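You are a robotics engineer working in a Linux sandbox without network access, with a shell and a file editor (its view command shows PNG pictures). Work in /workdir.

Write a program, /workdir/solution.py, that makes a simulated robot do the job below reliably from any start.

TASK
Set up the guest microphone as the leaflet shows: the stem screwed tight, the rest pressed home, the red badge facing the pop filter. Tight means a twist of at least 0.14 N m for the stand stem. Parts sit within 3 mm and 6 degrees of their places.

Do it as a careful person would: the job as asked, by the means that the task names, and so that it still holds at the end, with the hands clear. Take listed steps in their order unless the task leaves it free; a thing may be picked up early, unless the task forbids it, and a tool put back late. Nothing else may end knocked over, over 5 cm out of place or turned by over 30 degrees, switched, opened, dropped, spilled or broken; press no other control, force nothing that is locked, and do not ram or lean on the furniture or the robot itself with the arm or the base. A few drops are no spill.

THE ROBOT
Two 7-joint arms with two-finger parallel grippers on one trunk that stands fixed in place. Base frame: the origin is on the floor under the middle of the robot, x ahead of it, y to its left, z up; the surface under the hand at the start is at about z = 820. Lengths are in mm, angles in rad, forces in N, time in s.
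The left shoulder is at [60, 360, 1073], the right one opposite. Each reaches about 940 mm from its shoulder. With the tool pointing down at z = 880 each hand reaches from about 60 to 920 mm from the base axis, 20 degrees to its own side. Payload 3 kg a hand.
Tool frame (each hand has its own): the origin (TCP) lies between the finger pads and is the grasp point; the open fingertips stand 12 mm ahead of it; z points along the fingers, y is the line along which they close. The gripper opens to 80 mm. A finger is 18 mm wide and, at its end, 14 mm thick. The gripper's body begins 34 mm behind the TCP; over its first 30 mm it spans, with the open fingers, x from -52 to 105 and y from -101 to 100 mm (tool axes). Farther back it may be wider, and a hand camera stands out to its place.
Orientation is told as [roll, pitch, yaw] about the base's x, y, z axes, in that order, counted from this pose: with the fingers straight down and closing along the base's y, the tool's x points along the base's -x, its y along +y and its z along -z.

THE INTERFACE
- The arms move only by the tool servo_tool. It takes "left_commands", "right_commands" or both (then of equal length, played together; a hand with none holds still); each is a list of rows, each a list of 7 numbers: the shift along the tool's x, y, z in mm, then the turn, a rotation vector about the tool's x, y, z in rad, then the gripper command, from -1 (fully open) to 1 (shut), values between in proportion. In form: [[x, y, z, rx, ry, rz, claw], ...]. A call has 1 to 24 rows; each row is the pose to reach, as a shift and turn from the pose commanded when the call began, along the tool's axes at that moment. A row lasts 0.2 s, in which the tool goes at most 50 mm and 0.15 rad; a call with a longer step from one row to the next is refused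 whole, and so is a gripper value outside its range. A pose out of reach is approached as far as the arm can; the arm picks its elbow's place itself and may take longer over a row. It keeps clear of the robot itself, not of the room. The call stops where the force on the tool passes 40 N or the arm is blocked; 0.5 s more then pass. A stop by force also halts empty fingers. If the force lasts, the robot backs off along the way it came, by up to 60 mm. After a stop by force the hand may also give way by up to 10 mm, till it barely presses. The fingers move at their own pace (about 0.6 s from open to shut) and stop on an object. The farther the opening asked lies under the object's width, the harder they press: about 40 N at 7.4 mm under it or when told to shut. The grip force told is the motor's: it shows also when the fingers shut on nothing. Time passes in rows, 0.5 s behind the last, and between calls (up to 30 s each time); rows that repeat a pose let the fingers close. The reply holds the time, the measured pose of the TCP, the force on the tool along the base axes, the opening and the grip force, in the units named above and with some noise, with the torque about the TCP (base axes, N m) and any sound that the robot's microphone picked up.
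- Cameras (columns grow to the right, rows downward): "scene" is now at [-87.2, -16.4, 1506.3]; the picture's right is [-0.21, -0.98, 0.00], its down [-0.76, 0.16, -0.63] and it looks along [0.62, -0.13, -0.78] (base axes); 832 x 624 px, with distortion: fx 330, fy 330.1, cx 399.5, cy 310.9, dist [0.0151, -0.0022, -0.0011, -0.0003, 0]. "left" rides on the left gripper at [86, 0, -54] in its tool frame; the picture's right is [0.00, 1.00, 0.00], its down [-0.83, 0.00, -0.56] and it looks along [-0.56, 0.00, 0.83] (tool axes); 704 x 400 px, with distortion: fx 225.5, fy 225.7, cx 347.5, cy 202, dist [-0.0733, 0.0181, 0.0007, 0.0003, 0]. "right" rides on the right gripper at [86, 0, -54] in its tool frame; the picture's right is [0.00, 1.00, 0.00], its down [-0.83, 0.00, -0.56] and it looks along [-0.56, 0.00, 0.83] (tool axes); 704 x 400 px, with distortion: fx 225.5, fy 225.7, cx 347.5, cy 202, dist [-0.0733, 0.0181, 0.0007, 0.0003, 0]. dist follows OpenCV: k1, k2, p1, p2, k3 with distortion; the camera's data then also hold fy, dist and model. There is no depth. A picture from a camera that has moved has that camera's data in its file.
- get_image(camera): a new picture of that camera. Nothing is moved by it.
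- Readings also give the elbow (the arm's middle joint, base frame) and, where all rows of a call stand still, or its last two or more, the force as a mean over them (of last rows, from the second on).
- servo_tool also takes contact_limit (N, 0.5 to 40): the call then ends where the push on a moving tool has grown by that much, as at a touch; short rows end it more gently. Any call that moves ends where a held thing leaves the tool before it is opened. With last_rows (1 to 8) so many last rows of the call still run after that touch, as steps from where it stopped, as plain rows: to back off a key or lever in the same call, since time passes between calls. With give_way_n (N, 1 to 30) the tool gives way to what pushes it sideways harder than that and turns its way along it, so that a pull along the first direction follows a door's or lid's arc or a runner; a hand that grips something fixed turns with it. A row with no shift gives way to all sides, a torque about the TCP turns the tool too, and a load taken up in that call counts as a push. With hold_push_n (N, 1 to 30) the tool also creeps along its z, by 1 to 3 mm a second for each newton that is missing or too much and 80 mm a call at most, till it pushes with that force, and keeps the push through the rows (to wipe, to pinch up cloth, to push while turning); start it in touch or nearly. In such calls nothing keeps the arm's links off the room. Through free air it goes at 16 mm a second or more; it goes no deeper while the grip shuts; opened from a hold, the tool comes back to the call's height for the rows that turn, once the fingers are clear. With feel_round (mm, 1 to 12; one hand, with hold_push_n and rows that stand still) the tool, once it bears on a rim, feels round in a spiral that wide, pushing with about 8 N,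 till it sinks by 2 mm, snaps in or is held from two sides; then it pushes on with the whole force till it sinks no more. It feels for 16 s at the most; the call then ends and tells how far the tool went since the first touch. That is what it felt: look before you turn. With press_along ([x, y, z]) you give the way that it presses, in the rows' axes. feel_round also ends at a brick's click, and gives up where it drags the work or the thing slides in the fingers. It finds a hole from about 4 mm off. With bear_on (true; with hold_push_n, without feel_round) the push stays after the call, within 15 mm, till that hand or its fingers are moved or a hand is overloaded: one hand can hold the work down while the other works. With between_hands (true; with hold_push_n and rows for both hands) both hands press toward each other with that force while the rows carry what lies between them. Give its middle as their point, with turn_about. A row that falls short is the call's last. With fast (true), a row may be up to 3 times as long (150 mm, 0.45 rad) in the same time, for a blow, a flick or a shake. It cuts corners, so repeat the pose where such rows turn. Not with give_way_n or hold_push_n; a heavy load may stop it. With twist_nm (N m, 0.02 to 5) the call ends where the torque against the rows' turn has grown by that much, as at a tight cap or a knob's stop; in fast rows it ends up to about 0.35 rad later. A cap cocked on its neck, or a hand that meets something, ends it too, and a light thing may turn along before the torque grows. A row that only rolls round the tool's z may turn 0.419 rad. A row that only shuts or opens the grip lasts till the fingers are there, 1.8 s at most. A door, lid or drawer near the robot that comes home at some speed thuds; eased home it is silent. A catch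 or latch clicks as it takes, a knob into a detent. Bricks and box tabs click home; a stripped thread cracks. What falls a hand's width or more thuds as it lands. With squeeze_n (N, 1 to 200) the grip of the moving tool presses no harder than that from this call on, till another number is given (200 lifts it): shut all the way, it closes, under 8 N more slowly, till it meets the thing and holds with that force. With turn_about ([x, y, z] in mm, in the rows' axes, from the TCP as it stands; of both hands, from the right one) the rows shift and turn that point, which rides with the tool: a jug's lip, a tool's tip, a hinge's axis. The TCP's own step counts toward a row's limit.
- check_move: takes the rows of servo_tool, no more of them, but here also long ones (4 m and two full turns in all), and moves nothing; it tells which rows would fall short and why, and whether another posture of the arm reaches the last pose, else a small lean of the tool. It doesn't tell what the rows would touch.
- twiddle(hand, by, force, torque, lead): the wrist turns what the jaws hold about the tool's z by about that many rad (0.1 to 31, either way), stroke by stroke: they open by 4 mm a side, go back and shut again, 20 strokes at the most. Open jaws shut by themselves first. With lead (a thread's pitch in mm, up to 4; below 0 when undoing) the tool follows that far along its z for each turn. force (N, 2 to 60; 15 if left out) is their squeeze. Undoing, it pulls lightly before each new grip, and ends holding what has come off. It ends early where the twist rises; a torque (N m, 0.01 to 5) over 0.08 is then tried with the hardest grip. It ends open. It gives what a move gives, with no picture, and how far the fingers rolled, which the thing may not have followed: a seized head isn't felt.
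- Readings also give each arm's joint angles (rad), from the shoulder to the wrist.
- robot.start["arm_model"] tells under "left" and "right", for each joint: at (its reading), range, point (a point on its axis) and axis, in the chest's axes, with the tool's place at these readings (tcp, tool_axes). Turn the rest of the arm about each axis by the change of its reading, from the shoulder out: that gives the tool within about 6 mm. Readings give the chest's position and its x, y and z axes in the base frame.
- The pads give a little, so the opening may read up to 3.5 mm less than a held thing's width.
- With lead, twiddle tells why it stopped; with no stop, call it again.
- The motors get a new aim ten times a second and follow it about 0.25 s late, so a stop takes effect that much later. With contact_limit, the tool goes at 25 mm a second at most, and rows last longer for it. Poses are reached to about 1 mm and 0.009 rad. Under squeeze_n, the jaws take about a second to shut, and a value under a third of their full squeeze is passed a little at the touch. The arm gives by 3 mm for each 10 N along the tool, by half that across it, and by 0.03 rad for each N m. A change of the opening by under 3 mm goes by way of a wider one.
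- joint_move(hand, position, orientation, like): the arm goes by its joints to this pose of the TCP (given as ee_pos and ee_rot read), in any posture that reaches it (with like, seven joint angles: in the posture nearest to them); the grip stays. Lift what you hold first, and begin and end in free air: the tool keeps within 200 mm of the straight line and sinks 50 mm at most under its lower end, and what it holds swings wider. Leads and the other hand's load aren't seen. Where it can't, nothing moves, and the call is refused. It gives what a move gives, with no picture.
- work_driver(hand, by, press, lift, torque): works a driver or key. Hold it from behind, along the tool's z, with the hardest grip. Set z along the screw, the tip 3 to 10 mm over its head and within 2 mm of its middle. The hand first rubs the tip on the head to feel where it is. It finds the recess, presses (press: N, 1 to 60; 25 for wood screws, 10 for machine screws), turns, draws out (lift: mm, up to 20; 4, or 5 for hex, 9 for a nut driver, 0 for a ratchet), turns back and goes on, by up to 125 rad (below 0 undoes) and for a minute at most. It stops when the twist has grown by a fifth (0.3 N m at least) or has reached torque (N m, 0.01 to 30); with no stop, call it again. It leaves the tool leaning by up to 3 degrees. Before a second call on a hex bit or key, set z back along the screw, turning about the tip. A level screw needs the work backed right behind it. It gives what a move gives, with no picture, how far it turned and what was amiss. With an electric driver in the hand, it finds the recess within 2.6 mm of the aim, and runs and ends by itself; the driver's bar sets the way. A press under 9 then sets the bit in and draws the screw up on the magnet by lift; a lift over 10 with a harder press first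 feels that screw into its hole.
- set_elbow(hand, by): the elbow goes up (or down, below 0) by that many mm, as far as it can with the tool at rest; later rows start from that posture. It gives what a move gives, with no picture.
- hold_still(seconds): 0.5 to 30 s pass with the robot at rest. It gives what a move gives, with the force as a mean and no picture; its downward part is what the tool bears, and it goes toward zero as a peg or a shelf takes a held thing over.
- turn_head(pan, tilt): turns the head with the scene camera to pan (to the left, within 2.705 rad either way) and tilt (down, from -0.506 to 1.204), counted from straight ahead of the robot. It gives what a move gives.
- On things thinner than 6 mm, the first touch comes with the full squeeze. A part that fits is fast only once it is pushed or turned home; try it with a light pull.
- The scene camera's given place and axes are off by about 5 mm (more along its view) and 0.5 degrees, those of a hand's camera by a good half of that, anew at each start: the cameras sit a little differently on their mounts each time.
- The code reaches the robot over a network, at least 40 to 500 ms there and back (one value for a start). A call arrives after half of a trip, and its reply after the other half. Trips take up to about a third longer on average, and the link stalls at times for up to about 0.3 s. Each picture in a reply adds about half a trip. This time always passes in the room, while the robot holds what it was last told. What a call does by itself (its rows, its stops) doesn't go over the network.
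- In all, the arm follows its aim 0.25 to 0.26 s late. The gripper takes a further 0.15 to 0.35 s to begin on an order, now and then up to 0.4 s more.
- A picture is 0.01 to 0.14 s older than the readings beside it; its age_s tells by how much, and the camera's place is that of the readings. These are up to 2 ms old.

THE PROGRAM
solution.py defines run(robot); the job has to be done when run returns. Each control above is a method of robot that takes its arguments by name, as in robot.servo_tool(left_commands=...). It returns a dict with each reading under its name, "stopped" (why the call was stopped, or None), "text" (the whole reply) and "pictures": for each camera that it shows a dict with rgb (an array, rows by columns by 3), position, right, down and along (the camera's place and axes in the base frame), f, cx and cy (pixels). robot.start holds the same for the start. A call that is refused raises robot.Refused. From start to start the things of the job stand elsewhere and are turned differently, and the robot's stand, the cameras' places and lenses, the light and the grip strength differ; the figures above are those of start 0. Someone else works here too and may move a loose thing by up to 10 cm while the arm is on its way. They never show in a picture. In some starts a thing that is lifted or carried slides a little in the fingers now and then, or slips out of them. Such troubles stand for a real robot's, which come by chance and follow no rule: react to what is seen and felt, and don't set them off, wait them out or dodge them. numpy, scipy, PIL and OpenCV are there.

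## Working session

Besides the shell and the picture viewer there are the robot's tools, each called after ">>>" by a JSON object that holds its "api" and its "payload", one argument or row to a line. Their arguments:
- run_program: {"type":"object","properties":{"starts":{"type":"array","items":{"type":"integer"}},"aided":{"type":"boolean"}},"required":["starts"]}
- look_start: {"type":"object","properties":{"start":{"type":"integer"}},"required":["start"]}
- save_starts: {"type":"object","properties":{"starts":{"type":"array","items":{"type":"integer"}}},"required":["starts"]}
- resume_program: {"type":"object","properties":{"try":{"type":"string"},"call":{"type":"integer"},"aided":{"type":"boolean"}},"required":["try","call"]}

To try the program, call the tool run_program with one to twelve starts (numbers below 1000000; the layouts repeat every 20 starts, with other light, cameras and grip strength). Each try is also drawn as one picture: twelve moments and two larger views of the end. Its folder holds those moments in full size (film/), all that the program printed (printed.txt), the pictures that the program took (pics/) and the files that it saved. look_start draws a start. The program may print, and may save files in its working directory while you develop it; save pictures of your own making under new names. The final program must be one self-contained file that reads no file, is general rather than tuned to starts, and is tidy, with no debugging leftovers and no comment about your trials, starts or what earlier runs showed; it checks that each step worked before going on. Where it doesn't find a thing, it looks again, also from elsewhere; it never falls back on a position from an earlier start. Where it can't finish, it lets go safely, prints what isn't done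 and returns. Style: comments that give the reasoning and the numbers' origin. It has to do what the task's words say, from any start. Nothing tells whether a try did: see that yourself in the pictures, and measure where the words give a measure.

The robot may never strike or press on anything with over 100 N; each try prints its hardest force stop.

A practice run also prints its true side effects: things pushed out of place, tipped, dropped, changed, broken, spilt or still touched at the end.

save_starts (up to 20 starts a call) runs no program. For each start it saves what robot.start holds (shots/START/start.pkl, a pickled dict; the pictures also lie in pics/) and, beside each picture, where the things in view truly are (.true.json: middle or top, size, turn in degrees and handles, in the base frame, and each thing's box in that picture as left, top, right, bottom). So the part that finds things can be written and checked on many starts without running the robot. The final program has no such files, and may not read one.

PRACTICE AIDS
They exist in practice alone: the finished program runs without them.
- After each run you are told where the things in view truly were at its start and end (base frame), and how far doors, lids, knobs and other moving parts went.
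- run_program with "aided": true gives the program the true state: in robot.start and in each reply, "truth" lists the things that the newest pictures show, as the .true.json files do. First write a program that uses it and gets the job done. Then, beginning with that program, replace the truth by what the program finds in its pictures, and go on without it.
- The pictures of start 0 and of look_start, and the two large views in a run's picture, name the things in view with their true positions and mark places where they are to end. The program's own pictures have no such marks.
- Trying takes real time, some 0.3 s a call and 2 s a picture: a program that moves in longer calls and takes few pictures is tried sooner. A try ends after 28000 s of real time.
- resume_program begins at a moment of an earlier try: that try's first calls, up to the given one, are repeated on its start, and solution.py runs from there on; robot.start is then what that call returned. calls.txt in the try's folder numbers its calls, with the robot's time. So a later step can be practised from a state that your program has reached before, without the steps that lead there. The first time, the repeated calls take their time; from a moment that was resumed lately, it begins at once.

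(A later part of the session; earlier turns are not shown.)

View /workdir/view/a.png

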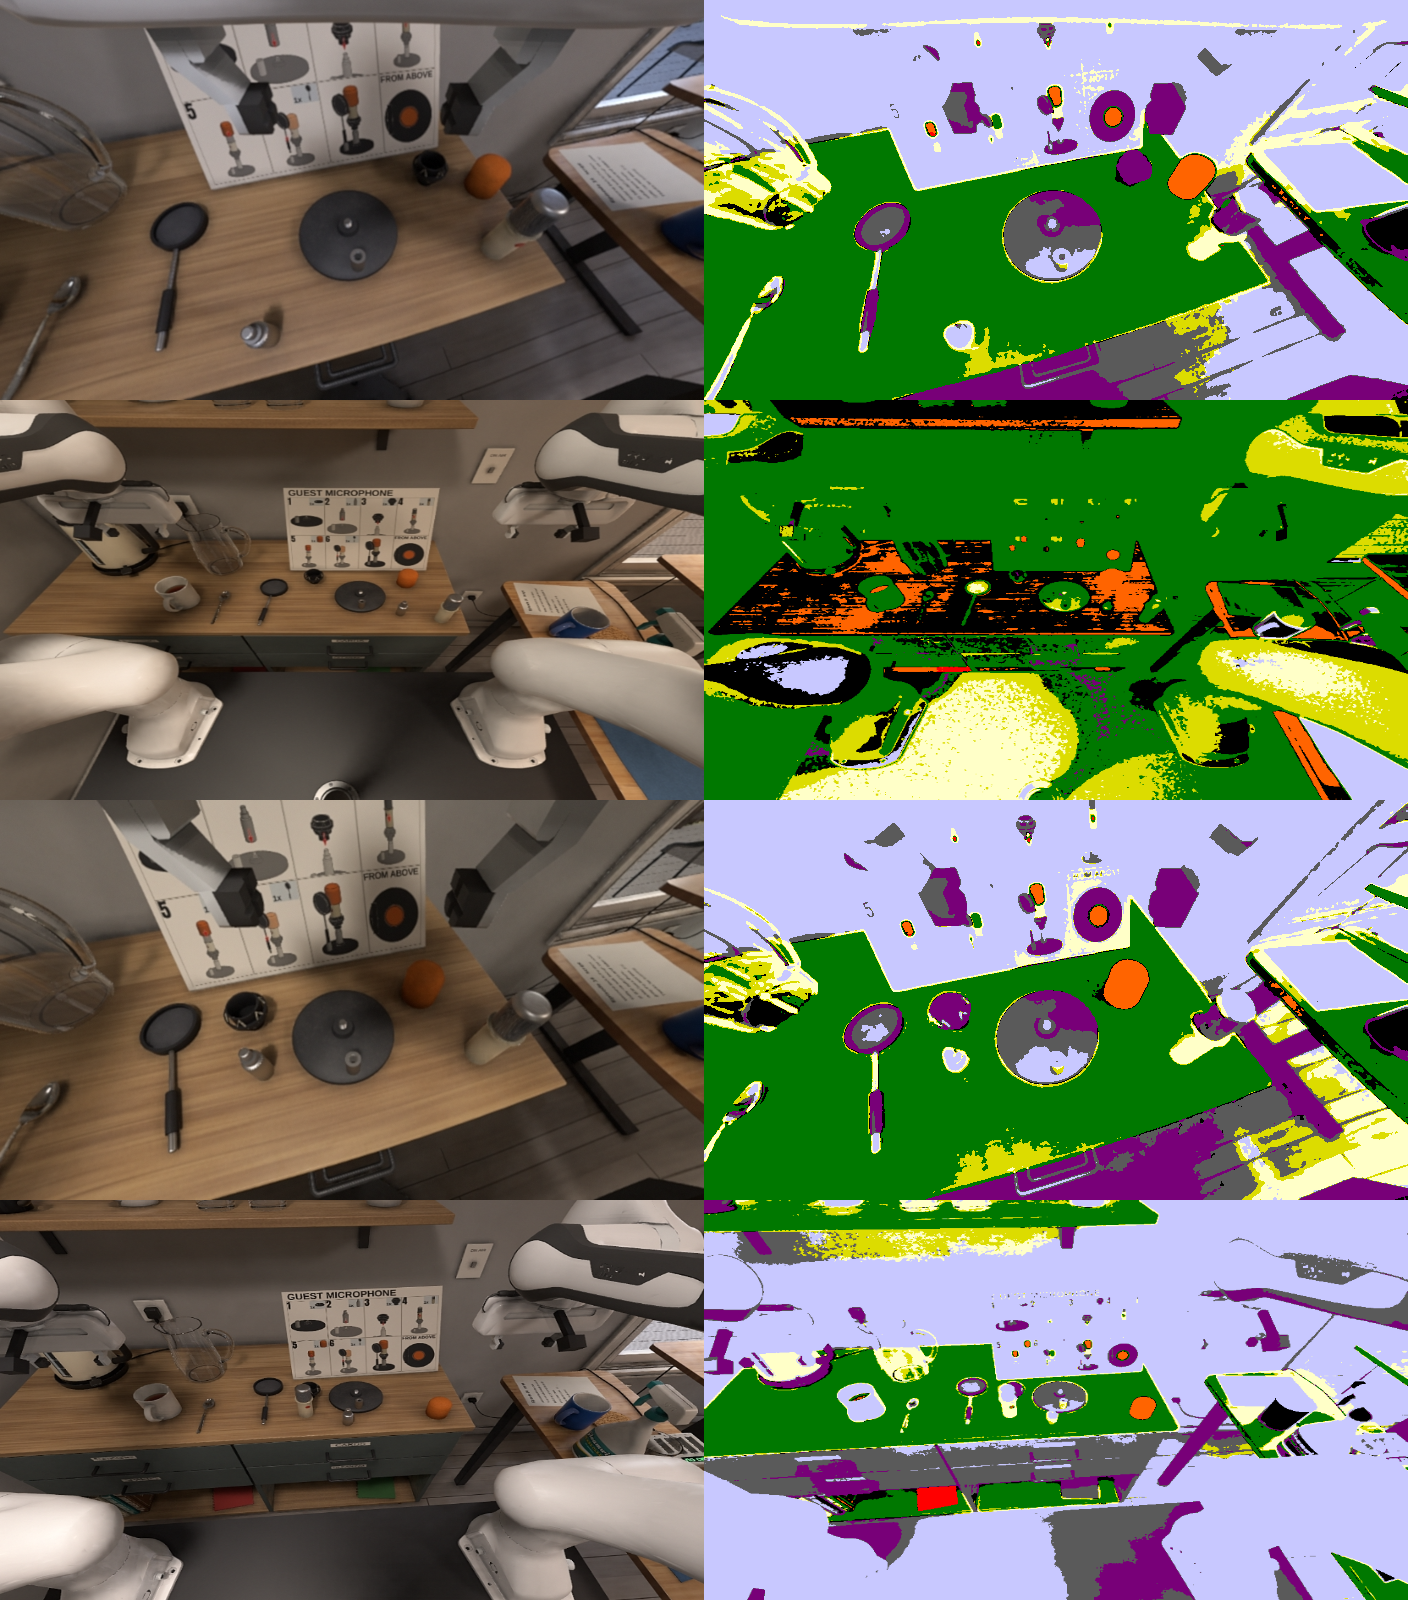

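```bash
cd /workdir; ls; ls src dev; cat src/a_geometry.py
```

```text
dev
pics
runs
shots
solution.py
src
start0
view
dev:
aid.py
base.py
col.py
e1.py
e10.py
e2.py
e3.py
e4.py
e5.py
e6.py
e7.py
e8.py
e9.py
g1.py
g2.py
logv.py
pick.py
shape.py
sheet.py
t1.py
t2.py
vis0.py
vt.py

src:
a_geometry.py
b_vision.py
"""Set up the guest microphone as its leaflet shows.

The stem is screwed on the foot's stud, the shock mount pressed on the stem, the
microphone seated in the mount with its badge toward the foot's side socket, the
foam hood pressed on the microphone and the pop filter pressed into the socket.

Parts are found by matching solid models against pictures from the hand cameras.
A held part is measured again just over its seat, because it may have slid.
Lengths are in mm, angles in rad, forces in N, all in the base frame unless said.
"""
import math

import cv2
import numpy as np
from scipy.spatial import ConvexHull
from scipy.spatial.transform import Rotation

TABLE = 820.0                       # height of the work surface, as the task gives it
X, Y, Z = np.eye(3)
TOOL_DOWN = np.diag([-1.0, 1.0, -1.0])   # the tool's axes at roll = pitch = yaw = 0


class Trouble(Exception):
    """A step went wrong in a way that a new look and a new attempt may mend."""


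# ---------------------------------------------------------------------- geometry

def rot(vector):
    return Rotation.from_rotvec(vector).as_matrix()


def rotvec(matrix):
    return Rotation.from_matrix(matrix).as_rotvec()


def wrap(angle):
    return (angle + math.pi) % math.tau - math.pi


def azimuth(v):
    return math.atan2(v[1], v[0])


def swing(a, b):
    """The least rotation that takes unit vector a to unit vector b."""
    normal = np.cross(a, b)
    size = np.linalg.norm(normal)
    return rot(normal / max(size, 1e-9) * math.atan2(size, a @ b))


class Pose:
    """A place p and axes R (as columns). a @ b is b, given in a's frame."""

    def __init__(self, p=(0, 0, 0), R=np.eye(3)):
        self.p, self.R = np.array(p, float), R

    def __matmul__(self, other):
        return Pose(self.p + self.R @ other.p, self.R @ other.R)

    def __call__(self, points):
        return np.asarray(points) @ self.R.T + self.p

    def inverse(self):
        return Pose(-self.p @ self.R, self.R.T)

    def shifted(self, by):
        return Pose(self.p + by, self.R)

    def nudged(self, step, about):
        """Shifted by step[:3] and turned by step[3:] about a point, all in its own frame."""
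        turn = rot(step[3:])
        return self @ Pose(step[:3] + about - turn @ about, turn)

    @property
    def tilt(self):
        return math.acos(np.clip(self.R[2, 2], -1, 1))


def pointing_down(p, yaw):
    return Pose(p, rot(Z * yaw) @ TOOL_DOWN)


def box(x, y, z):
    return np.array([[a, b, c] for a in x for b in y for c in z], float)


def lathe(*profile):
    """Points on a solid of revolution about z, from its (radius, height) corners."""
    rings = [profile[0]]
    for a, b in zip(profile, profile[1:]):
        rings += list(np.linspace(a, b, math.ceil(abs(b[1] - a[1]) / 15) + 1)[1:])
    turn = np.linspace(0, math.tau, 60, endpoint=False)
    return np.vstack([np.c_[r * np.cos(turn), r * np.sin(turn), 0 * turn + z] for r, z in rings])


# ------------------------------------------------------------------------- parts

class Part:
    """A rigid thing made of convex pieces, each with a colour. z is its own axis."""

    def __init__(self, name, pieces, details=(), rests=(), seat=None, entry=0, grip=0, width=0):
        self.name = name
        self.pieces = [cloud for _, cloud in pieces]
        self.details = list(details)    # outlines that are seen in front of the part's own body
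        self.rests = rests              # tilts of its axis at which it can rest on a table
        self.seat = seat                # where it belongs, in the foot's frame
        self.entry = entry              # how far over that seat it first meets the stand
        self.grip, self.width = grip, width     # height and width at which it is held
        self.pose = None                # None while its place is unknown
        self.cloud = np.vstack(self.pieces + self.details)[::3]
        self.middle = (self.cloud.min(0) + self.cloud.max(0)) / 2

        # Probes for the colour match: points well inside each coloured piece.
        self.core = []
        for colour, cloud in pieces:
            if colour:
                trial = np.random.default_rng(0).uniform(cloud.min(0), cloud.max(0), (200, 3))
                planes = ConvexHull(cloud).equations
                self.core.append((colour, trial[(trial @ planes[:, :3].T + planes[:, 3]).max(1) < -2][:50]))

    @property
    def centre(self):
        return self.pose(self.middle)


SOCKET = np.array([56.0, 0, 0])     # the foot's x axis points at its side socket
BADGE_RADIUS, BADGE_HEIGHT = 18.5, 55.0


def make_parts():
    """The kit, measured from pictures: the foot, then the parts in the leaflet's order."""
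    flat = math.pi / 2
    disc = lathe((40, -7), (40, 7)) @ rot(Y * flat).T + Z * 168
    return [
        Part("foot", [("dark", lathe((72, 0), (72, 10.2), (67.3, 14), (15, 18)))],
             details=[lathe((9, 14), (9, 50)) + SOCKET, lathe((5.4, 50)) + SOCKET],
             rests=[0]),
        Part("stem", [("steel", lathe((12.4, 0), (12.4, 46.8))),
                      ("steel", lathe((9, 46.8), (9, 58))),
                      (None, lathe((6.1, 58), (6.1, 68.7), (4.6, 71)))],
             rests=[0, flat], seat=Pose(Z * 26), entry=10, grip=38, width=24.5),
        # On its side the mount rests on its ring and either its neck or its cup.
        Part("shock mount", [(None, lathe((13.8, 0), (13.8, 17.2))),
                             ("black", lathe((21.9, 17.2), (21.9, 50))),
                             (None, lathe((28.7, 31), (28.7, 39)))],
             rests=[0, flat - 0.45, flat + 0.55, math.pi],
             seat=Pose(Z * 84), entry=13, grip=36, width=56.3),
        Part("microphone", [("beige", lathe((18, 0), (18, 75.3))),
                            (None, lathe((21.4, 75.3), (21.4, 78.3))),
                            ("steel", lathe((18.2, 78.3), (18.2, 122.3), (14.5, 127.5)))],
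             rests=[0, flat], seat=Pose(Z * 104), entry=30, grip=100, width=36),
        Part("foam hood", [("orange", lathe((27.2, 0), (27.2, 50.4), (23.8, 58.2), (15.9, 62)))],
             rests=[0, flat, math.pi], seat=Pose(Z * 182.5), entry=50, grip=38, width=54),
        # Peg, handle, rod and disc; the disc's normal is the part's x axis.
        Part("pop filter", [(None, lathe((4.5, 0), (4.5, 20))),
                            ("dark", lathe((6.35, 20), (6.35, 72))),
                            (None, lathe((3, 72), (3, 129))),
                            ("dark", disc)],
             rests=[flat], seat=Pose(SOCKET + Z * 30), entry=20, grip=48, width=12.6),
    ]
```

```bash
cd /workdir; cat src/b_vision.py; cat dev/vt.py; cat dev/t1.py
```

```text
# ------------------------------------------------------------------------ seeing

# Colours as ranges of warmth, log(red / blue), and of log brightness, both counted from the
# table's wood in the same picture, which takes out the camera's cast and exposure.
COLOURS = {
    "wood": ((-0.13, 0.25), (-1.3, 0.6)),
    "dark": ((-0.9, -0.25), (-9, -0.2)),
    "black": ((-0.9, -0.1), (-9, -0.85)),
    "steel": ((-0.9, -0.14), (-0.5, 9)),
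    "beige": ((-0.36, -0.09), (-0.6, 0.7)),
    "orange": ((0.45, 9), (-9, 9)),
}


def fingers(width):
    """Convex pieces of both fingers in the tool frame, a little oversize."""
    pad = box((-10.5, 10.5), (-0.5, 15), (-11, 13.5))
    shank = np.vstack([box((-10.5, 10.5), (3, 16), [-6]), box((-13, 13), (12, 34), [-40])])
    return [(piece + Y * width / 2) * (1, side, 1) for piece in (pad, shank) for side in (1, -1)]


def covers(hull, spots, margin):
    """Which spots lie inside a convex polygon that is grown by a margin."""
    side = np.roll(hull, -1, 0) - hull
    side /= np.linalg.norm(side, axis=1)[:, None] + 1e-12
    normal = np.c_[side[:, 1], -side[:, 0]]
    return (spots @ normal.T - (hull * normal).sum(1) < margin).all(1)


class View:
    """One picture. A hand camera's place is worked out from the tool's, which is read exactly."""

    def __init__(self, picture, arm=None):
        self.lens, self.arm = picture, arm
        self.image = cv2.GaussianBlur(picture["rgb"].astype(np.float32), (0, 0), 0.7)
        self.open = np.zeros(self.image.shape[:2], np.uint8)    # pixels that show the room
        self.open[4:-4, 4:-4] = 1
        if arm:
            self.tool = arm.pose
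            self.open[358:] = 0                                 # the gripper's body
            for piece in fingers(arm.width):
                corners = self.project(self.tool(piece)).astype(np.int32)
                cv2.fillConvexPoly(self.open, cv2.convexHull(corners), 0)
        log = np.log(self.image + 6)
        warmth, light = log[..., 0] - log[..., 2], log.mean(2)
        # Wood has a warmth of 0.37 to 0.74, whatever the cast, and is the commonest warm colour.
        counts, bins = np.histogram(warmth[light > 3.3], 30, (0.3, 0.9))
        wood = np.abs(warmth - bins[counts.argmax()] - 0.01) < 0.06
        warmth, light = warmth - np.median(warmth[wood]), light - np.percentile(light[wood], 60)
        self.masks = {name: ((w[0] < warmth) & (warmth < w[1]) & (b[0] < light) & (light < b[1])
                             ).astype(np.uint8) for name, (w, b) in COLOURS.items()}
        # The badge is the only thing with much more red than green and hardly more green than blue.
        self.red = (log[..., 0] - log[..., 1] > 0.55) & (log[..., 1] - log[..., 2] < 0.3)

    @property
    def camera(self):
        if self.arm:
            return self.tool @ self.arm.camera
        return Pose(self.lens["position"], np.array([self.lens[k] for k in ("right", "down", "along")]).T)

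    def flatten(self, points):
        """Base-frame points on the ideal image plane, one unit before the camera."""
        local = self.camera.inverse()(points)
        return local[..., :2] / np.maximum(local[..., 2:], 1.0)

    def project(self, points):
        k1, k2, p1, p2, k3 = self.lens["dist"]
        x, y = np.moveaxis(np.clip(self.flatten(points), -3, 3), -1, 0)
        r2 = x * x + y * y
        gain = 1 + r2 * (k1 + r2 * (k2 + r2 * k3))
        u = x * gain + 2 * p1 * x * y + p2 * (r2 + 2 * x * x)
        v = y * gain + 2 * p2 * x * y + p1 * (r2 + 2 * y * y)
        return np.stack([u * self.lens["f"] + self.lens["cx"], v * self.lens["fy"] + self.lens["cy"]], -1)

    def pixels(self, points):
        """Row and column indices of points; those outside land on the closed border."""
        spot = np.rint(self.project(points)).astype(np.int32)
        rows, columns = self.open.shape
        return spot[..., 1].clip(0, rows - 1), spot[..., 0].clip(0, columns - 1)

    def hull(self, points):
        """Indices of the points on a convex piece's outline, in order, and their flat places."""
        flat = self.flatten(points)
        order = cv2.convexHull(flat.astype(np.float32) * 1000, returnPoints=False).ravel()
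        return order, flat[order]

    def outline(self, part, others):
        """Points about 3 pixels apart on the visible outline of a part, with outward normals."""
        clouds = [part.pose(cloud) for cloud in part.pieces + part.details]
        hulls = [self.hull(cloud) for cloud in clouds]
        eye = self.camera.p
        front = [self.hull(other.pose(cloud))[1] for other in others for cloud in other.pieces
                 if other is not part and np.linalg.norm(other.pose(cloud.mean(0)) - eye)
                 < np.linalg.norm(part.centre - eye)]
        points, normals = [], []
        for k, (cloud, (order, _)) in enumerate(zip(clouds, hulls)):
            ring = cloud[np.r_[order, order[0]]]
            length = np.r_[0, np.linalg.norm(np.diff(self.project(ring), axis=0), axis=1).cumsum()]
            at = np.linspace(0, length[-1], int(np.clip(length[-1] / 3, 8, 200)), endpoint=False)
            here, ahead = (np.array([np.interp(at + d, length, c) for c in ring.T]).T for d in (0, 0.3))
            along = self.project(ahead) - self.project(here)
            along /= np.linalg.norm(along, axis=1)[:, None] + 1e-9
            own = [h for j, (_, h) in enumerate(hulls) if j != k and k < len(part.pieces)]
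            seen, flat = self.open[self.pixels(here)] > 0, self.flatten(here)
            for hull in own + front:
                seen &= ~covers(hull, flat, 0.006)
            points.append(here[seen])
            normals.append(np.c_[along[:, 1], -along[:, 0]][seen])
        return np.vstack(points), np.vstack(normals)

    def edges(self, points, normals, reach):
        """Offset in pixels and weight of the clearest edge within reach along each normal."""
        steps = np.arange(-reach - 1, reach + 1.1, 0.5)
        line = self.project(points)[:, None] + normals[:, None] * steps[:, None]
        profile = 0
        for aside in (-1.2, 0, 1.2):
            where = (line + aside * normals[:, None, ::-1] * (1, -1)).astype(np.float32)
            profile = profile + cv2.remap(self.image, where, None, cv2.INTER_LINEAR) / 3
        slope = np.linalg.norm(profile[:, 2:] - profile[:, :-2], axis=2)
        a, b, c, steps = slope[:, :-2], slope[:, 1:-1], slope[:, 2:], steps[2:-2]
        peaks = b * ((b >= a) & (b >= c))
        best = (peaks * np.exp(-(steps / reach) ** 2)).argmax(1)
        a, b, c, strength = (v[np.arange(len(best)), best] for v in (a, b, c, peaks))
        offset = steps[best] + 0.25 * (a - c) / np.minimum(a - 2 * b + c, -1e-6)
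        # Grain and noise make slopes of up to about 2.5 grey levels a pixel.
        return offset.clip(-reach, reach), np.clip((strength - 2.5) / 6, 0, 1)

    def support(self, part, others):
        """How many points of a part's outline are in view, and how many of them lie on an edge."""
        points, normals = self.outline(part, others)
        if not len(points):
            return np.zeros(2)
        offset, weight = self.edges(points, normals, 3)
        return np.array([len(points), (np.sqrt(weight) * np.exp(-(offset / 1.3) ** 2)).sum()])


def support(part, views, others=()):
    seen, on_edge = sum(view.support(part, others) for view in views)
    return on_edge / max(seen, 25)


def refine(slack, views, others=(), reaches=(6, 4, 3, 2, 2), calibrate=False):
    """Draw the outlines of parts onto the edges in the pictures (robust Gauss-Newton).

    slack maps each part to how far it may be off: three shifts and three turns in its own
    frame. With calibrate, the places of the hand cameras on their tools are fitted as well.
    """
    arms = list(dict.fromkeys(view.arm for view in views)) if calibrate else []
    parts = list(slack)
    # The task gives the hand cameras' errors: about 3 mm and 0.3 degrees.
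    stiffness = 1 / np.concatenate([slack[p] for p in parts] + [[3] * 3 + [0.006] * 3] * len(arms)) ** 2
    moved = np.zeros(len(stiffness))
    for reach in reaches:
        rows, offsets, weights = [np.zeros((0, len(moved)))], [[]], [[]]
        for view in views:
            for k, part in enumerate(parts):
                points, normals = view.outline(part, others)
                if not len(points):
                    continue
                offset, weight = view.edges(points, normals, reach)
                pull = np.array([((view.project(points + 0.1 * axis) - view.project(points))
                                  * normals).sum(1) / 0.1 for axis in (X, Y, Z)]).T
                row = np.zeros((len(points), len(moved)))
                row[:, 6 * k:6 * k + 6] = np.c_[pull @ part.pose.R,
                                                np.cross(points - part.centre, pull) @ part.pose.R]
                if calibrate:
                    j, camera = 6 * (len(parts) + arms.index(view.arm)), view.camera
                    row[:, j:j + 6] = -np.c_[pull @ camera.R, np.cross(points - camera.p, pull) @ camera.R]
                rows.append(row)
                offsets.append(offset)
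                weights.append(weight)
        rows, offsets, weights = np.vstack(rows), np.concatenate(offsets), np.concatenate(weights)
        step = np.zeros(len(moved))
        for _ in range(4):
            trust = weights / (1 + ((offsets - rows @ step) / (0.3 * reach)) ** 2)
            step = np.linalg.solve((rows.T * trust) @ rows + np.diag(stiffness),
                                   rows.T @ (trust * offsets) - stiffness * moved)
        moved += step
        for part, change in zip(parts, step.reshape(-1, 6)):
            part.pose = part.pose.nudged(change, part.middle)
        for arm, change in zip(arms, step.reshape(-1, 6)[len(parts):]):
            arm.camera = arm.camera.nudged(change, np.zeros(3))


def shades(part, pose, spots, margin):
    """Which spots on the table lie under a part, or within a margin of that."""
    hulls = [cv2.convexHull(pose(cloud)[:, :2].astype(np.float32))[:, 0] for cloud in part.pieces]
    return np.any([covers(hull, spots, margin) for hull in hulls], 0)


class Space:
    """The colours that several pictures give to each cell of a block of space over the table."""

    CELL = 4.0

    def __init__(self, views, low, high, height):
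        self.origin = np.array([*low, TABLE])
        self.shape = tuple(self.index(np.array([*high, TABLE + height]) - self.origin))
        cells = self.origin + self.CELL * np.moveaxis(np.indices(self.shape, np.float32), 0, -1)
        seen = np.zeros(self.shape, np.uint8)
        votes = {name: np.zeros(self.shape, np.uint8) for name in COLOURS}
        for view in views:
            at = view.pixels(cells)
            seen += view.open[at]
            for name in COLOURS:
                votes[name] += (view.masks[name] & view.open)[at]
        # A cell inside a part has its colour in most pictures (other things may hide it in
        # some). A spot of the table is bare if any picture shows wood there.
        self.share = {name: v / np.maximum(seen, min(2, len(views))).astype(np.float32)
                      for name, v in votes.items()}
        self.spots = cells[:, :, 0, :2].reshape(-1, 2)
        self.bare = votes["wood"][:, :, 0].ravel() > 0

    def index(self, offsets):
        return np.rint(offsets / self.CELL).astype(np.int32)

    def mean(self, grid, places, probes):
        """For each place, the mean of a flat or solid grid at the probes round it."""
        n = probes.shape[1]
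        cells = self.index(places - self.origin)[:, :n] + self.index(probes)[:, None]
        return grid.ravel()[np.ravel_multi_index(tuple(cells.T), self.shape[:n], mode="clip")].mean(1)

    def search(self, part, tilt, others, count):
        """The best few (score, pose) of a part resting at a tilt: its colours, ringed by wood."""
        taken = np.zeros_like(self.bare)
        for other in others:
            taken |= shades(other, other.pose, self.spots, 6)
        turns = np.linspace(0, math.tau, 24, endpoint=False) if 0.1 < tilt < 3 else [0]
        tried = []
        for turn in turns:
            R = rot(Z * turn) @ rot(Y * tilt)
            cloud = part.cloud @ R.T
            ring = np.random.default_rng(0).uniform(cloud.min(0) - 14, cloud.max(0) + 14, (1000, 3))[:, :2]
            ring = ring[shades(part, Pose(R=R), ring, 13) & ~shades(part, Pose(R=R), ring, 4)][:80]
            spots = self.spots[~taken][::1 if len(turns) == 1 else 3]
            places = np.c_[spots - (R @ part.middle)[:2], np.full(len(spots), TABLE - cloud[:, 2].min())]
            scores = np.prod([self.mean(self.share[colour], places, probes @ R.T)
                              for colour, probes in part.core], 0) ** (1 / len(part.core))
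            keep = np.argsort(-scores)[:3000]
            scores = scores[keep] * self.mean(self.bare | taken, places[keep], ring) ** 2
            tried += [(scores[k], Pose(places[keep[k]], R)) for k in np.argsort(-scores)[:100]]
        best = []
        for score, pose in sorted(tried, key=lambda entry: -entry[0]):
            if len(best) < count and all(np.linalg.norm(pose.p - b.p) > 25 for _, b in best):
                best.append((score, pose))
        return best
import sys,glob,pickle,time,os
exec(open('/workdir/src/a_geometry.py').read()+open('/workdir/src/b_vision.py').read())
np.set_printoptions(precision=1,suppress=True,linewidth=220)
NAMES={'foot':'microphone foot','stem':'stand stem','shock mount':'shock mount','microphone':'guest microphone','foam hood':'foam hood','pop filter':'pop filter'}
class FA:
    def __init__(s):
        t=0.5973; s.camera=Pose([85.8,0,-54.5],np.array([[0,1,0],[-math.cos(t),0,-math.sin(t)],[-math.sin(t),0,math.cos(t)]]).T)
def mk(e,arms):
    pic=dict(e['pic']); pic['rgb']=cv2.imdecode(pic['png'],1)
    if e['cam']=='scene': return View(pic)
    a=arms[e['cam']]; a.pose=Pose(e['p'],e['R']); a.width=e['width']; return View(pic,a)
def draw(v,parts,others=(),sc=2,crop=None):
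    im=cv2.resize(v.lens['rgb'],None,fx=sc,fy=sc,interpolation=cv2.INTER_CUBIC)[:,:,::-1].copy()
    im=np.clip(im*(95/im.mean()),0,255).astype(np.uint8)
    for c in cv2.findContours(cv2.resize(v.open,None,fx=sc,fy=sc,interpolation=0),cv2.RETR_LIST,cv2.CHAIN_APPROX_NONE)[0]: cv2.drawContours(im,[c],0,(255,0,0),1)
    for p in parts:
        if p.pose is None: continue
        P,N=v.outline(p,others)
        if not len(P): continue
        o,w=v.edges(P,N,3)
        for q,oo,ww in zip(v.project(P),o,w): cv2.circle(im,tuple(np.rint((q+.5)*sc-.5).astype(int)),1,(0,255,0) if ww>0.1 and abs(oo)<1.2 else (0,0,255),-1)
    if v.arm: im=im[::-1,::-1]
    return im if crop is None else im[int(crop[1]*sc):int(crop[3]*sc),int(crop[0]*sc):int(crop[2]*sc)]
def sheet(ims,cols):
    h,w=max(i.shape[0] for i in ims),max(i.shape[1] for i in ims); W=np.zeros((h*((len(ims)+cols-1)//cols),w*cols,3),np.uint8)
    for i,im in enumerate(ims): W[(i//cols)*h:(i//cols)*h+im.shape[0],(i%cols)*w:(i%cols)*w+im.shape[1]]=im
    cv2.imwrite('/workdir/view/a.png',W)
def logs(pat='02[01]_*'):
    for d in sorted(glob.glob('/workdir/runs/'+pat)):
        yield d.split('/')[-1],pickle.load(open(d+'/log.pkl','rb'))
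def tc(e,p): return np.array(e['truth'][NAMES[p.name]]['centre'])
exec(open('/workdir/dev/vt.py').read())
parts=make_parts(); foot=parts[0]
for name,LOG in logs():
    arms=dict(left=FA(),right=FA()); t0=time.time()
    v=mk(LOG[0],arms); S=Space([v],(250,-500),(950,500),24); line=name[4:]+' scene'
    for sc,pose in S.search(foot,0,[],2): line+=' %d/%.2f'%(np.linalg.norm((pose.p-tc(LOG[0],foot))[:2]),sc)
    V=[mk(e,arms) for e in LOG if e['tag']=='survey']
    if len(V)<6: continue
    F=tc(LOG[0],foot); S=Space(V,F[:2]-(190,340),F[:2]+(170,420),140); done=[]
    for p in [parts[i] for i in (0,4,3,5,2,1)]:
        line+='  %s:'%p.name[-4:]
        for sc,pose in S.search(p,p.rests[0],done,2)[::-1]:
            p.pose=pose; line+=' %d/%.2f'%(np.linalg.norm((p.centre-tc(LOG[0],p))[:2]),sc)
        done.append(p)
    print(line,'%.1fs'%(time.time()-t0))
```

```bash
cd /workdir; cat dev/g2.py; cat dev/logv.py; cat dev/t2.py; ls runs
```

```text
import numpy as np, cv2, math, json, pickle, traceback
from scipy.spatial.transform import Rotation as Rot
np.set_printoptions(precision=1, suppress=True, linewidth=200)
DOWN = np.diag([-1.0, 1.0, -1.0]); UP=np.array([0,0,1.])
def R_of(rpy): return Rot.from_euler('xyz', rpy).as_matrix() @ DOWN
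def rpy_of(R): return Rot.from_matrix(R @ DOWN.T).as_euler('xyz')
def rotv(v): return Rot.from_rotvec(v).as_matrix()
def logr(R): return Rot.from_matrix(R).as_rotvec()
def down(yaw): return R_of([0,0,yaw])
def wrap(a): return (a+np.pi)%(2*np.pi)-np.pi
LOG=[]; T={}
class Lost(Exception): pass
class Slid(Exception): pass
class Arm:
    def __init__(s, robot, name):
        s.robot, s.name = robot, name
        s.sign = 1 if name == 'right' else -1
        s.shoulder=np.array([60,-360.*s.sign]); s.read(robot.start); s.claw=-1.0; s.holding=False
    def read(s, r):
        s.last = r
        s.p = np.array(r[s.name+'_ee_pos'], float); s.R = R_of(r[s.name+'_ee_rot'])
        s.width = r[s.name+'_grip_width']; s.F = np.array(r[s.name+'_ft_force']); s.T=np.array(r[s.name+'_ft_torque'])
        s.q = np.array(r[s.name+'_joint angles'])
        for t in r.get('truth',[]): T[t['name']]=t
        if getattr(s,'holding',False):
            t=T[N[s.holding]]; rel=s.R.T@(np.array(t['centre'])-s.p)
            if s.rel is None: s.rel=rel; s.rel0=rel; s.t0=r['time']; s.w0=s.width
            if np.linalg.norm(rel-s.rel)>2.2 or abs(s.width-s.w0)>1:
                print('SLIDE',s.holding,'after %.1f s'%(r['time']-s.t0),'p',s.p,'rel',s.rel,'->',rel,'w',s.w0,s.width,'g',r[s.name+'_gripper_force'],show(s.holding),r['stopped']); s.rel=rel; s.w0=s.width
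        return r
    def az(s,p): return math.atan2(p[1]-s.shoulder[1],p[0]-s.shoulder[0])
    def servo(s, rows, **kw):
        return s.read(s.robot.servo_tool(**{s.name+'_commands': [[float(x) for x in row] for row in rows]}, **kw))
    def rows(s, p, R, step, turn):
        d = s.R.T @ (p - s.p); rel = s.R.T @ R
        tw = math.atan2(rel[1,0]-rel[0,1], rel[0,0]+rel[1,1]); sw = logr(rel @ rotv([0,0,-tw]))
        if abs(tw) > 0.5:
            tw = min((tw, tw-2*np.pi, tw+2*np.pi), key=lambda a: abs(s.q[6]+s.sign*(a+s.az(p)-s.az(s.p))+0.785))
        n = max(1, math.ceil(np.linalg.norm(d)/step), math.ceil(np.hypot(np.linalg.norm(sw),tw)/turn))
        return [[*(d*t), *logr(rotv(sw*t) @ rotv([0,0,tw*t])), s.claw] for t in np.arange(1, n+1)/n]
    def move(s, p=None, R=None, step=40, turn=0.14, fine=0, **kw):
        p = s.p.copy() if p is None else np.array(p, float); R = s.R.copy() if R is None else R
        for k in range(8):
            rows = s.rows(p, R, step, turn)
            r = s.servo(rows[:20], **kw)
            if r['stopped'] or 'heard' in r['text'] or 'out of reach' in r['text']: s.brief('EVENT')
            if s.holding and s.width<6: raise Lost()
            if r['stopped']: return r
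            if len(rows)<=20: break
        if np.linalg.norm(s.p-p) > 10 and not kw: raise RuntimeError('short '+r['text'])
        for k in range(fine):
            if np.linalg.norm(s.p-p) < 0.4 and np.linalg.norm(logr(s.R.T@R)) < 0.004: break
            r = s.servo(s.rows(p, R, step, turn))
        return r
    def grip(s, w, **kw):
        s.claw = float(np.clip(1 - w/40.0, -1, 1)); return s.servo([[0,0,0,0,0,0,s.claw]], **kw)
    def look(s,tag,cam=None):
        cam=cam or s.name
        r=s.robot.get_image(camera=cam); pic=r['pictures'][cam]
        if 'truth' not in r: r=s.read(s.robot.hold_still(seconds=0.5))
        for t in r['truth']: T[t['name']]=t
        d={k:v for k,v in pic.items() if k!='rgb'}; d['png']=cv2.imencode('.png',pic['rgb'])[1]
        LOG.append(dict(tag=tag,cam=cam,pic=d,p=s.p.copy(),R=s.R.copy(),width=s.width,truth=dict(T),seen=[t['name'] for t in r['truth']]))
    def brief(s, tag=''):
        t = s.last['text'].split('\n'); k=[i for i,l in enumerate(t) if l.startswith('time:')][0]
        extra=[l for l in t[k:] if not l.startswith(('left_','right_','chest','head','time')) and 'joints allow' not in l]
        print(tag, s.name,'t=%.1f'%s.last['time'], s.p, 'rpy', np.degrees(rpy_of(s.R)), 'w', s.width, 'g', s.last[s.name+'_gripper_force'], 'F', s.F, 'Tz', s.T[2], '|', ' '.join(t[:k]+extra))
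    def park(s):
        s.move([s.p[0],s.p[1],max(s.p[2],1000)])
        s.move([min(s.p[0],XY('foot')[0]),s.p[1],max(s.p[2],1110)]) 
        s.move([380,-380*s.sign,1140],down(0))
N=dict(foot='microphone foot',stem='stand stem',mount='shock mount',mic='guest microphone',hood='foam hood',filter='pop filter')
def XY(n): return np.array(T[N[n]]['centre'][:2])
def show(n): t=T[N[n]]; return '%s %s yaw %s tilt %s z %s'%(n,t['centre'],t['yaw'],t['tilt'],t['foot_top_z'])
RAD=dict(stem=12.4,mount=28.7,mic=21.4,hood=27.2)
def clearance(xy,z,yaw,opening,skip):
    R=down(yaw); best=99
    for n,r in RAD.items():
        if n==skip: continue
        q=R.T@np.r_[XY(n)-xy,0]; top=T[N[n]]['foot_top_z'][1]
        if top>z+28: best=min(best,np.hypot(max(-52-q[0],q[0]-105,0),max(abs(q[1])-101,0))-r)
        if top>z-18: best=min(best,np.hypot(max(abs(q[0])-12,0),max(abs(q[1])-opening/2-28,0))-r)
    far=xy[0]+max((R@[a,b,0])[0] for a in(-52,105) for b in(-101,101))
    return min(best,XY('foot')[0]+119+(z+34-820)*0.5-far)
def yaws(A,xy): return A.az(xy)+A.sign*0.785+np.linspace(-2.55,2.55,52)
def best_yaw(A,xy,z,opening,skip,want=0):
    y=max(yaws(A,xy),key=lambda y:min(clearance(xy,z,y,opening,skip),20)-4*abs(wrap(y-want)))
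    print('  yaw',skip,round(y,2),'clear',round(clearance(xy,z,y,opening,skip))); return y
STEP=dict(stem=(41,50,852,846),mount=(38,80,916,904),mic=(100,65,954,924),hood=(40,80,1052,1002))
def pick(A,n):
    gz,op,rim,seat=STEP[n]; hi={'mic':985,'hood':1000}.get(n,985)
    for k in range(3):
        xy=XY(n); want=math.radians(T[N[n]]['yaw']-90+180) if n=='mic' else 0
        yaw=best_yaw(A,xy,820+gz,op,n,want)
        if n=='hood' and A.p[2]>1050: A.move([min(xy[0],XY('foot')[0]),xy[1],A.p[2]],down(yaw))
        A.grip(op); A.move([*xy,hi],down(yaw),fine=1); A.look('hover '+n)
        if np.linalg.norm(XY(n)-xy)>3: print('MOVED before hover',xy,show(n)); continue
        A.move([*xy,T[N[n]]['foot_top_z'][1]+25],down(yaw),fine=1); A.look('near '+n)
        if np.linalg.norm(XY(n)-xy)>3: print('MOVED before near',xy,show(n)); A.move([*xy,hi]); continue
        A.move([*xy,820+gz],down(yaw),step=20,fine=2); A.look('around '+n)
        if np.linalg.norm(XY(n)-xy)>3: print('MOVED before around',xy,show(n)); A.move([*xy,hi]); continue
        break
    A.grip(0); A.brief('gripped '+n); A.rel=None; A.holding=n; A.read(A.last); A.home=A.p.copy(),A.R.copy(); return yaw
def held(A,n,tag):
    if tag in('lifted','over','above','released','upright'): A.look(tag+' '+n)
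    if A.holding and tag in('lifted','high','over','upright','front') and np.linalg.norm(A.rel-A.rel0)>8: A.look('slid '+n); raise Slid()
    t=T[N[n]]; print('  ',tag,show(n),'rel',np.array(t['centre'])-A.p,'w',A.width)
def step(A,n):
    gz,op,rim,seat=STEP[n]; yaw=pick(A,n); F=XY('foot')
    A.move(A.p+UP*25); held(A,n,'lifted')
    hi=max(rim+12+gz,960+gz if n!='mic' else 0)
    if n=='hood':
        A.move([*A.p[:2],1000]); A.move([min(A.p[0],F[0]),F[1]+np.sign(A.p[1]-F[1])*max(150,abs(A.p[1]-F[1])),1000])
    A.move([*A.p[:2],hi])
    y2=best_yaw(A,F,seat+gz,op,n) if n!='mic' else wrap(yaw+math.radians(-90-T[N[n]]['yaw']))
    A.move([*F,hi],down(y2)); 
    if hi>rim+gz+20: held(A,n,'high')
    A.move([*F,rim+gz+8],down(y2),fine=2); held(A,n,'over')
    off=XY('foot')-XY(n)
    if np.abs(off).max()>0.5: A.move([*(A.p[:2]+off),A.p[2]],fine=2); held(A,n,'over2')
    A.move([*A.p[:2],seat+gz-3],step=2 if n in('stem','mount') else 4,contact_limit=4); A.brief('touch'); held(A,n,'touch')
    if n=='stem':
        A.holding=False
        for by in (31,31,31):
            A.read(A.robot.twiddle(hand=A.name,by=by,force=20,torque=0.22,lead=1.5)); A.brief('twiddle %s'%by)
            if 'rose' in A.last['text']: break
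            if by<31: A.move([*F,A.p[2]],down(y2))
    else:
        A.servo([[0,0,0,0,0,0,1]]*(12 if n=='mic' else 6),hold_push_n=10); A.brief('push'); held(A,n,'pushed')
    A.holding=False; A.grip(op); held(A,n,'released')
    A.move([*A.p[:2],T[N[n]]['foot_top_z'][1]+45]); held(A,n,'above'); print('  ',show('foot'))
def filt(A):
    for k in range(3):
        t=T[N['filter']]; d=math.radians(t['yaw']+90); u=np.array([math.cos(d),math.sin(d)]); c=XY('filter'); xy=c-56*u; R=down(np.pi+d)
        A.grip(45); A.move([*xy,1100],R); A.move([*xy,960],R,fine=1); A.look('hover filter')
        A.move([*xy,880],R,fine=1); A.look('near filter')
        if np.linalg.norm(XY('filter')-c)>3: print('MOVED before near',c,show('filter')); continue
        A.move([*xy,835],R,step=20,fine=2); A.look('around filter')
        if np.linalg.norm(XY('filter')-c)>3: print('MOVED before around',c,show('filter')); A.move([*xy,960]); continue
        break
    A.grip(0); A.brief('gripped filter'); A.rel=None; A.holding='filter'; A.read(A.last); A.home=A.p.copy(),A.R.copy()
    A.move(A.p+UP*25); held(A,'filter','lifted'); A.move([*xy,990]); F=XY('foot')
    U=np.array([[0,0,1],[0,-1,0],[1,0,0.]])
    A.move([max(F[0]-120,350),F[1]+150,990],U); held(A,'filter','upright')
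    A.move([F[0]-110,F[1],930],U); held(A,'filter','front')
    A.move([F[0]-64,F[1],926],U,fine=2); held(A,'filter','over')
    off=XY('foot')-[56,0]-XY('filter')
    if np.abs(off).max()>0.5: A.move([*(A.p[:2]+off),A.p[2]],fine=2); held(A,'filter','over2')
    A.move([*A.p[:2],895],step=2,contact_limit=4); A.brief('touch'); held(A,'filter','touch')
    A.servo([[0,0,0,0,0,0,1]]*12,hold_push_n=10,press_along=[-1,0,0]); A.brief('push'); held(A,'filter','pushed')
    if A.p[2]>905:
        A.servo([[0,0,0,0,0,0,1]]*3,hold_push_n=10,press_along=[-1,0,0],feel_round=4); A.brief('feel'); held(A,'filter','felt')
    A.holding=False; A.grip(50); A.move(A.p+[-45,0,8]); held(A,'filter','released'); A.move(A.p+[0,0,60]); held(A,'filter','above')
def tries(A,n,f):
    for k in range(4):
        try: return f()
        except Slid:
            p,R=A.home; A.move([*A.p[:2],max(A.p[2],p[2]+40)])
            if np.linalg.norm(A.p[:2]-p[:2])>20: A.move([*A.p[:2],max(A.p[2],1000)]); A.move([*p[:2],1000],R); A.move(p+UP*45)
            A.move(p,step=4,contact_limit=4); A.holding=False; A.grip(80 if n!='filter' else 45); A.move([*A.p[:2],1000]); A.look('put back '+n); print('PUT BACK',show(n))
        except Lost:
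            A.brief('LOST '+n); A.holding=False; A.look('lost'); print(show(n)); A.grip(80); A.read(A.robot.hold_still(seconds=3)); A.move([*A.p[:2],max(A.p[2],1000)]); A.look('lost'); A.look('lost','scene'); print('LIES',show(n))
        if T[N[n]]['tilt']>(10 if n!='filter' else 100) or abs(T[N[n]]['foot_top_z'][0]-820)>2:
            F=XY('foot'); A.move([*A.p[:2],max(A.p[2],1100)])
            for dx,dy,z,yaw in((-50,-200,1100,1.0),(-60,0,1100,-0.25),(-50,150,1100,-0.6)):
                A.move([F[0]+dx,F[1]+dy*A.sign,z],down(yaw*A.sign)); A.look('resurvey')
            raise RuntimeError('lying')
def run(robot):
    L,Rr=Arm(robot,'left'),Arm(robot,'right'); A=Rr
    try:
        for A in(L,Rr): A.move([380,-380*A.sign,1140],down(0))
        Rr.look('scene','scene'); F=XY('foot')
        for A in(L,Rr):
            for dx,dy,z,yaw in((-50,-200,1090,1.0),(-60,0,1070,-0.25),(-10,-10,990,1.4)):
                A.move([F[0]+dx,F[1]+dy*A.sign+40*(abs(dy)>100),z],down(yaw*A.sign)); A.look('survey')
            if A is L: A.park()
        for n in('stem','mount','mic','hood'):
            B=Rr if np.linalg.norm(XY(n)-Rr.shoulder)<770 and not(n=='hood' and XY(n)[1]>F[1]) else L
            if B is not A: A.park(); A=B; A.move([min(XY(n)[0],F[0]),XY(n)[1],1110])
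            tries(A,n,lambda:step(A,n))
        A.park(); A=L; n='filter'; tries(A,n,lambda:filt(L))
    except Lost:
        A.brief('LOST '+n); A.look('lost'); print(show(n)); A.holding=False; A.grip(80); A.robot.hold_still(seconds=3); A.move([*A.p[:2],max(A.p[2],1000)]); A.look('lost'); A.look('lost','scene'); print(show(n))
    except Exception: print(traceback.format_exc()[-300:])
    pickle.dump(LOG,open('log.pkl','wb')); print('.'*1500)
import sys,glob,pickle,cv2,numpy as np
# usage: logv.py run_start cols scale l t r b  idx...|tagpattern
d=glob.glob(f'/workdir/runs/{sys.argv[1]}*')[0]; LOG=pickle.load(open(d+'/log.pkl','rb'))
cols,sc=int(sys.argv[2]),float(sys.argv[3]); l,t,r,b=map(int,sys.argv[4:8]); ims=[]
sel=[]
for a in sys.argv[8:]: sel+=[int(a)] if a.lstrip('-').isdigit() else [i for i,e in enumerate(LOG) if a in e['tag']]
for i in sel:
    e=LOG[i]; im=cv2.imdecode(e['pic']['png'],1)[:,:,::-1]
    if e['cam']!='scene': im=im[::-1,::-1]
    im=cv2.resize(im[t:b,l:r],None,fx=sc,fy=sc,interpolation=cv2.INTER_CUBIC); cv2.putText(im,f"{i} {e['tag']}",(4,14),0,0.5,(0,255,255)); ims.append(im)
h,w=max(i.shape[0] for i in ims),max(i.shape[1] for i in ims); W=np.zeros((h*((len(ims)+cols-1)//cols),w*cols,3),np.uint8)
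for i,im in enumerate(ims): W[(i//cols)*h:(i//cols)*h+im.shape[0],(i%cols)*w:(i%cols)*w+im.shape[1]]=im
cv2.imwrite('/workdir/view/a.png',W)
exec(open('/workdir/dev/vt.py').read())
parts=make_parts(); ims=[]
def col(v):
    m=v.masks; im=np.zeros(v.image.shape,np.uint8)
    im[m['wood']>0]=(0,120,0); im[m['dark']>0]=(90,90,90); im[m['steel']>0]=(255,200,200); im[m['beige']>0]=(0,220,220); im[(m['beige']&m['steel'])>0]=(200,255,255); im[m['black']>0]=(120,0,120); im[m['orange']>0]=(0,100,255); im[v.red]=(0,0,255); return im
for name,LOG in logs():
    if name[-3:] not in('108','112','101','110'): continue
    arms=dict(left=FA(),right=FA())
    row=[]
    if name[-3:] in('108','112'): v=mk(LOG[0],arms); ims.append(cv2.resize(np.hstack([v.lens['rgb'][:,:,::-1],col(v)]),(1408,400)))
    else: v=mk(LOG[5],arms); ims.append(np.hstack([v.lens['rgb'][::-1,::-1,::-1],col(v)[::-1,::-1]]))
sheet(ims,1)
003_start3
004_start3
005_start3
006_start3
007_start3
008_start3
009_start3
010_start3
011_start3
012_start3
013_start3
014_start3
015_start3
016_start3
017_start3
018_start3
020_start102
020_start107
020_start114
020_start118
021_start100
021_start101
021_start102
021_start104
021_start105
021_start108
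021_start110
021_start111
021_start112
021_start113
021_start115
021_start117
```

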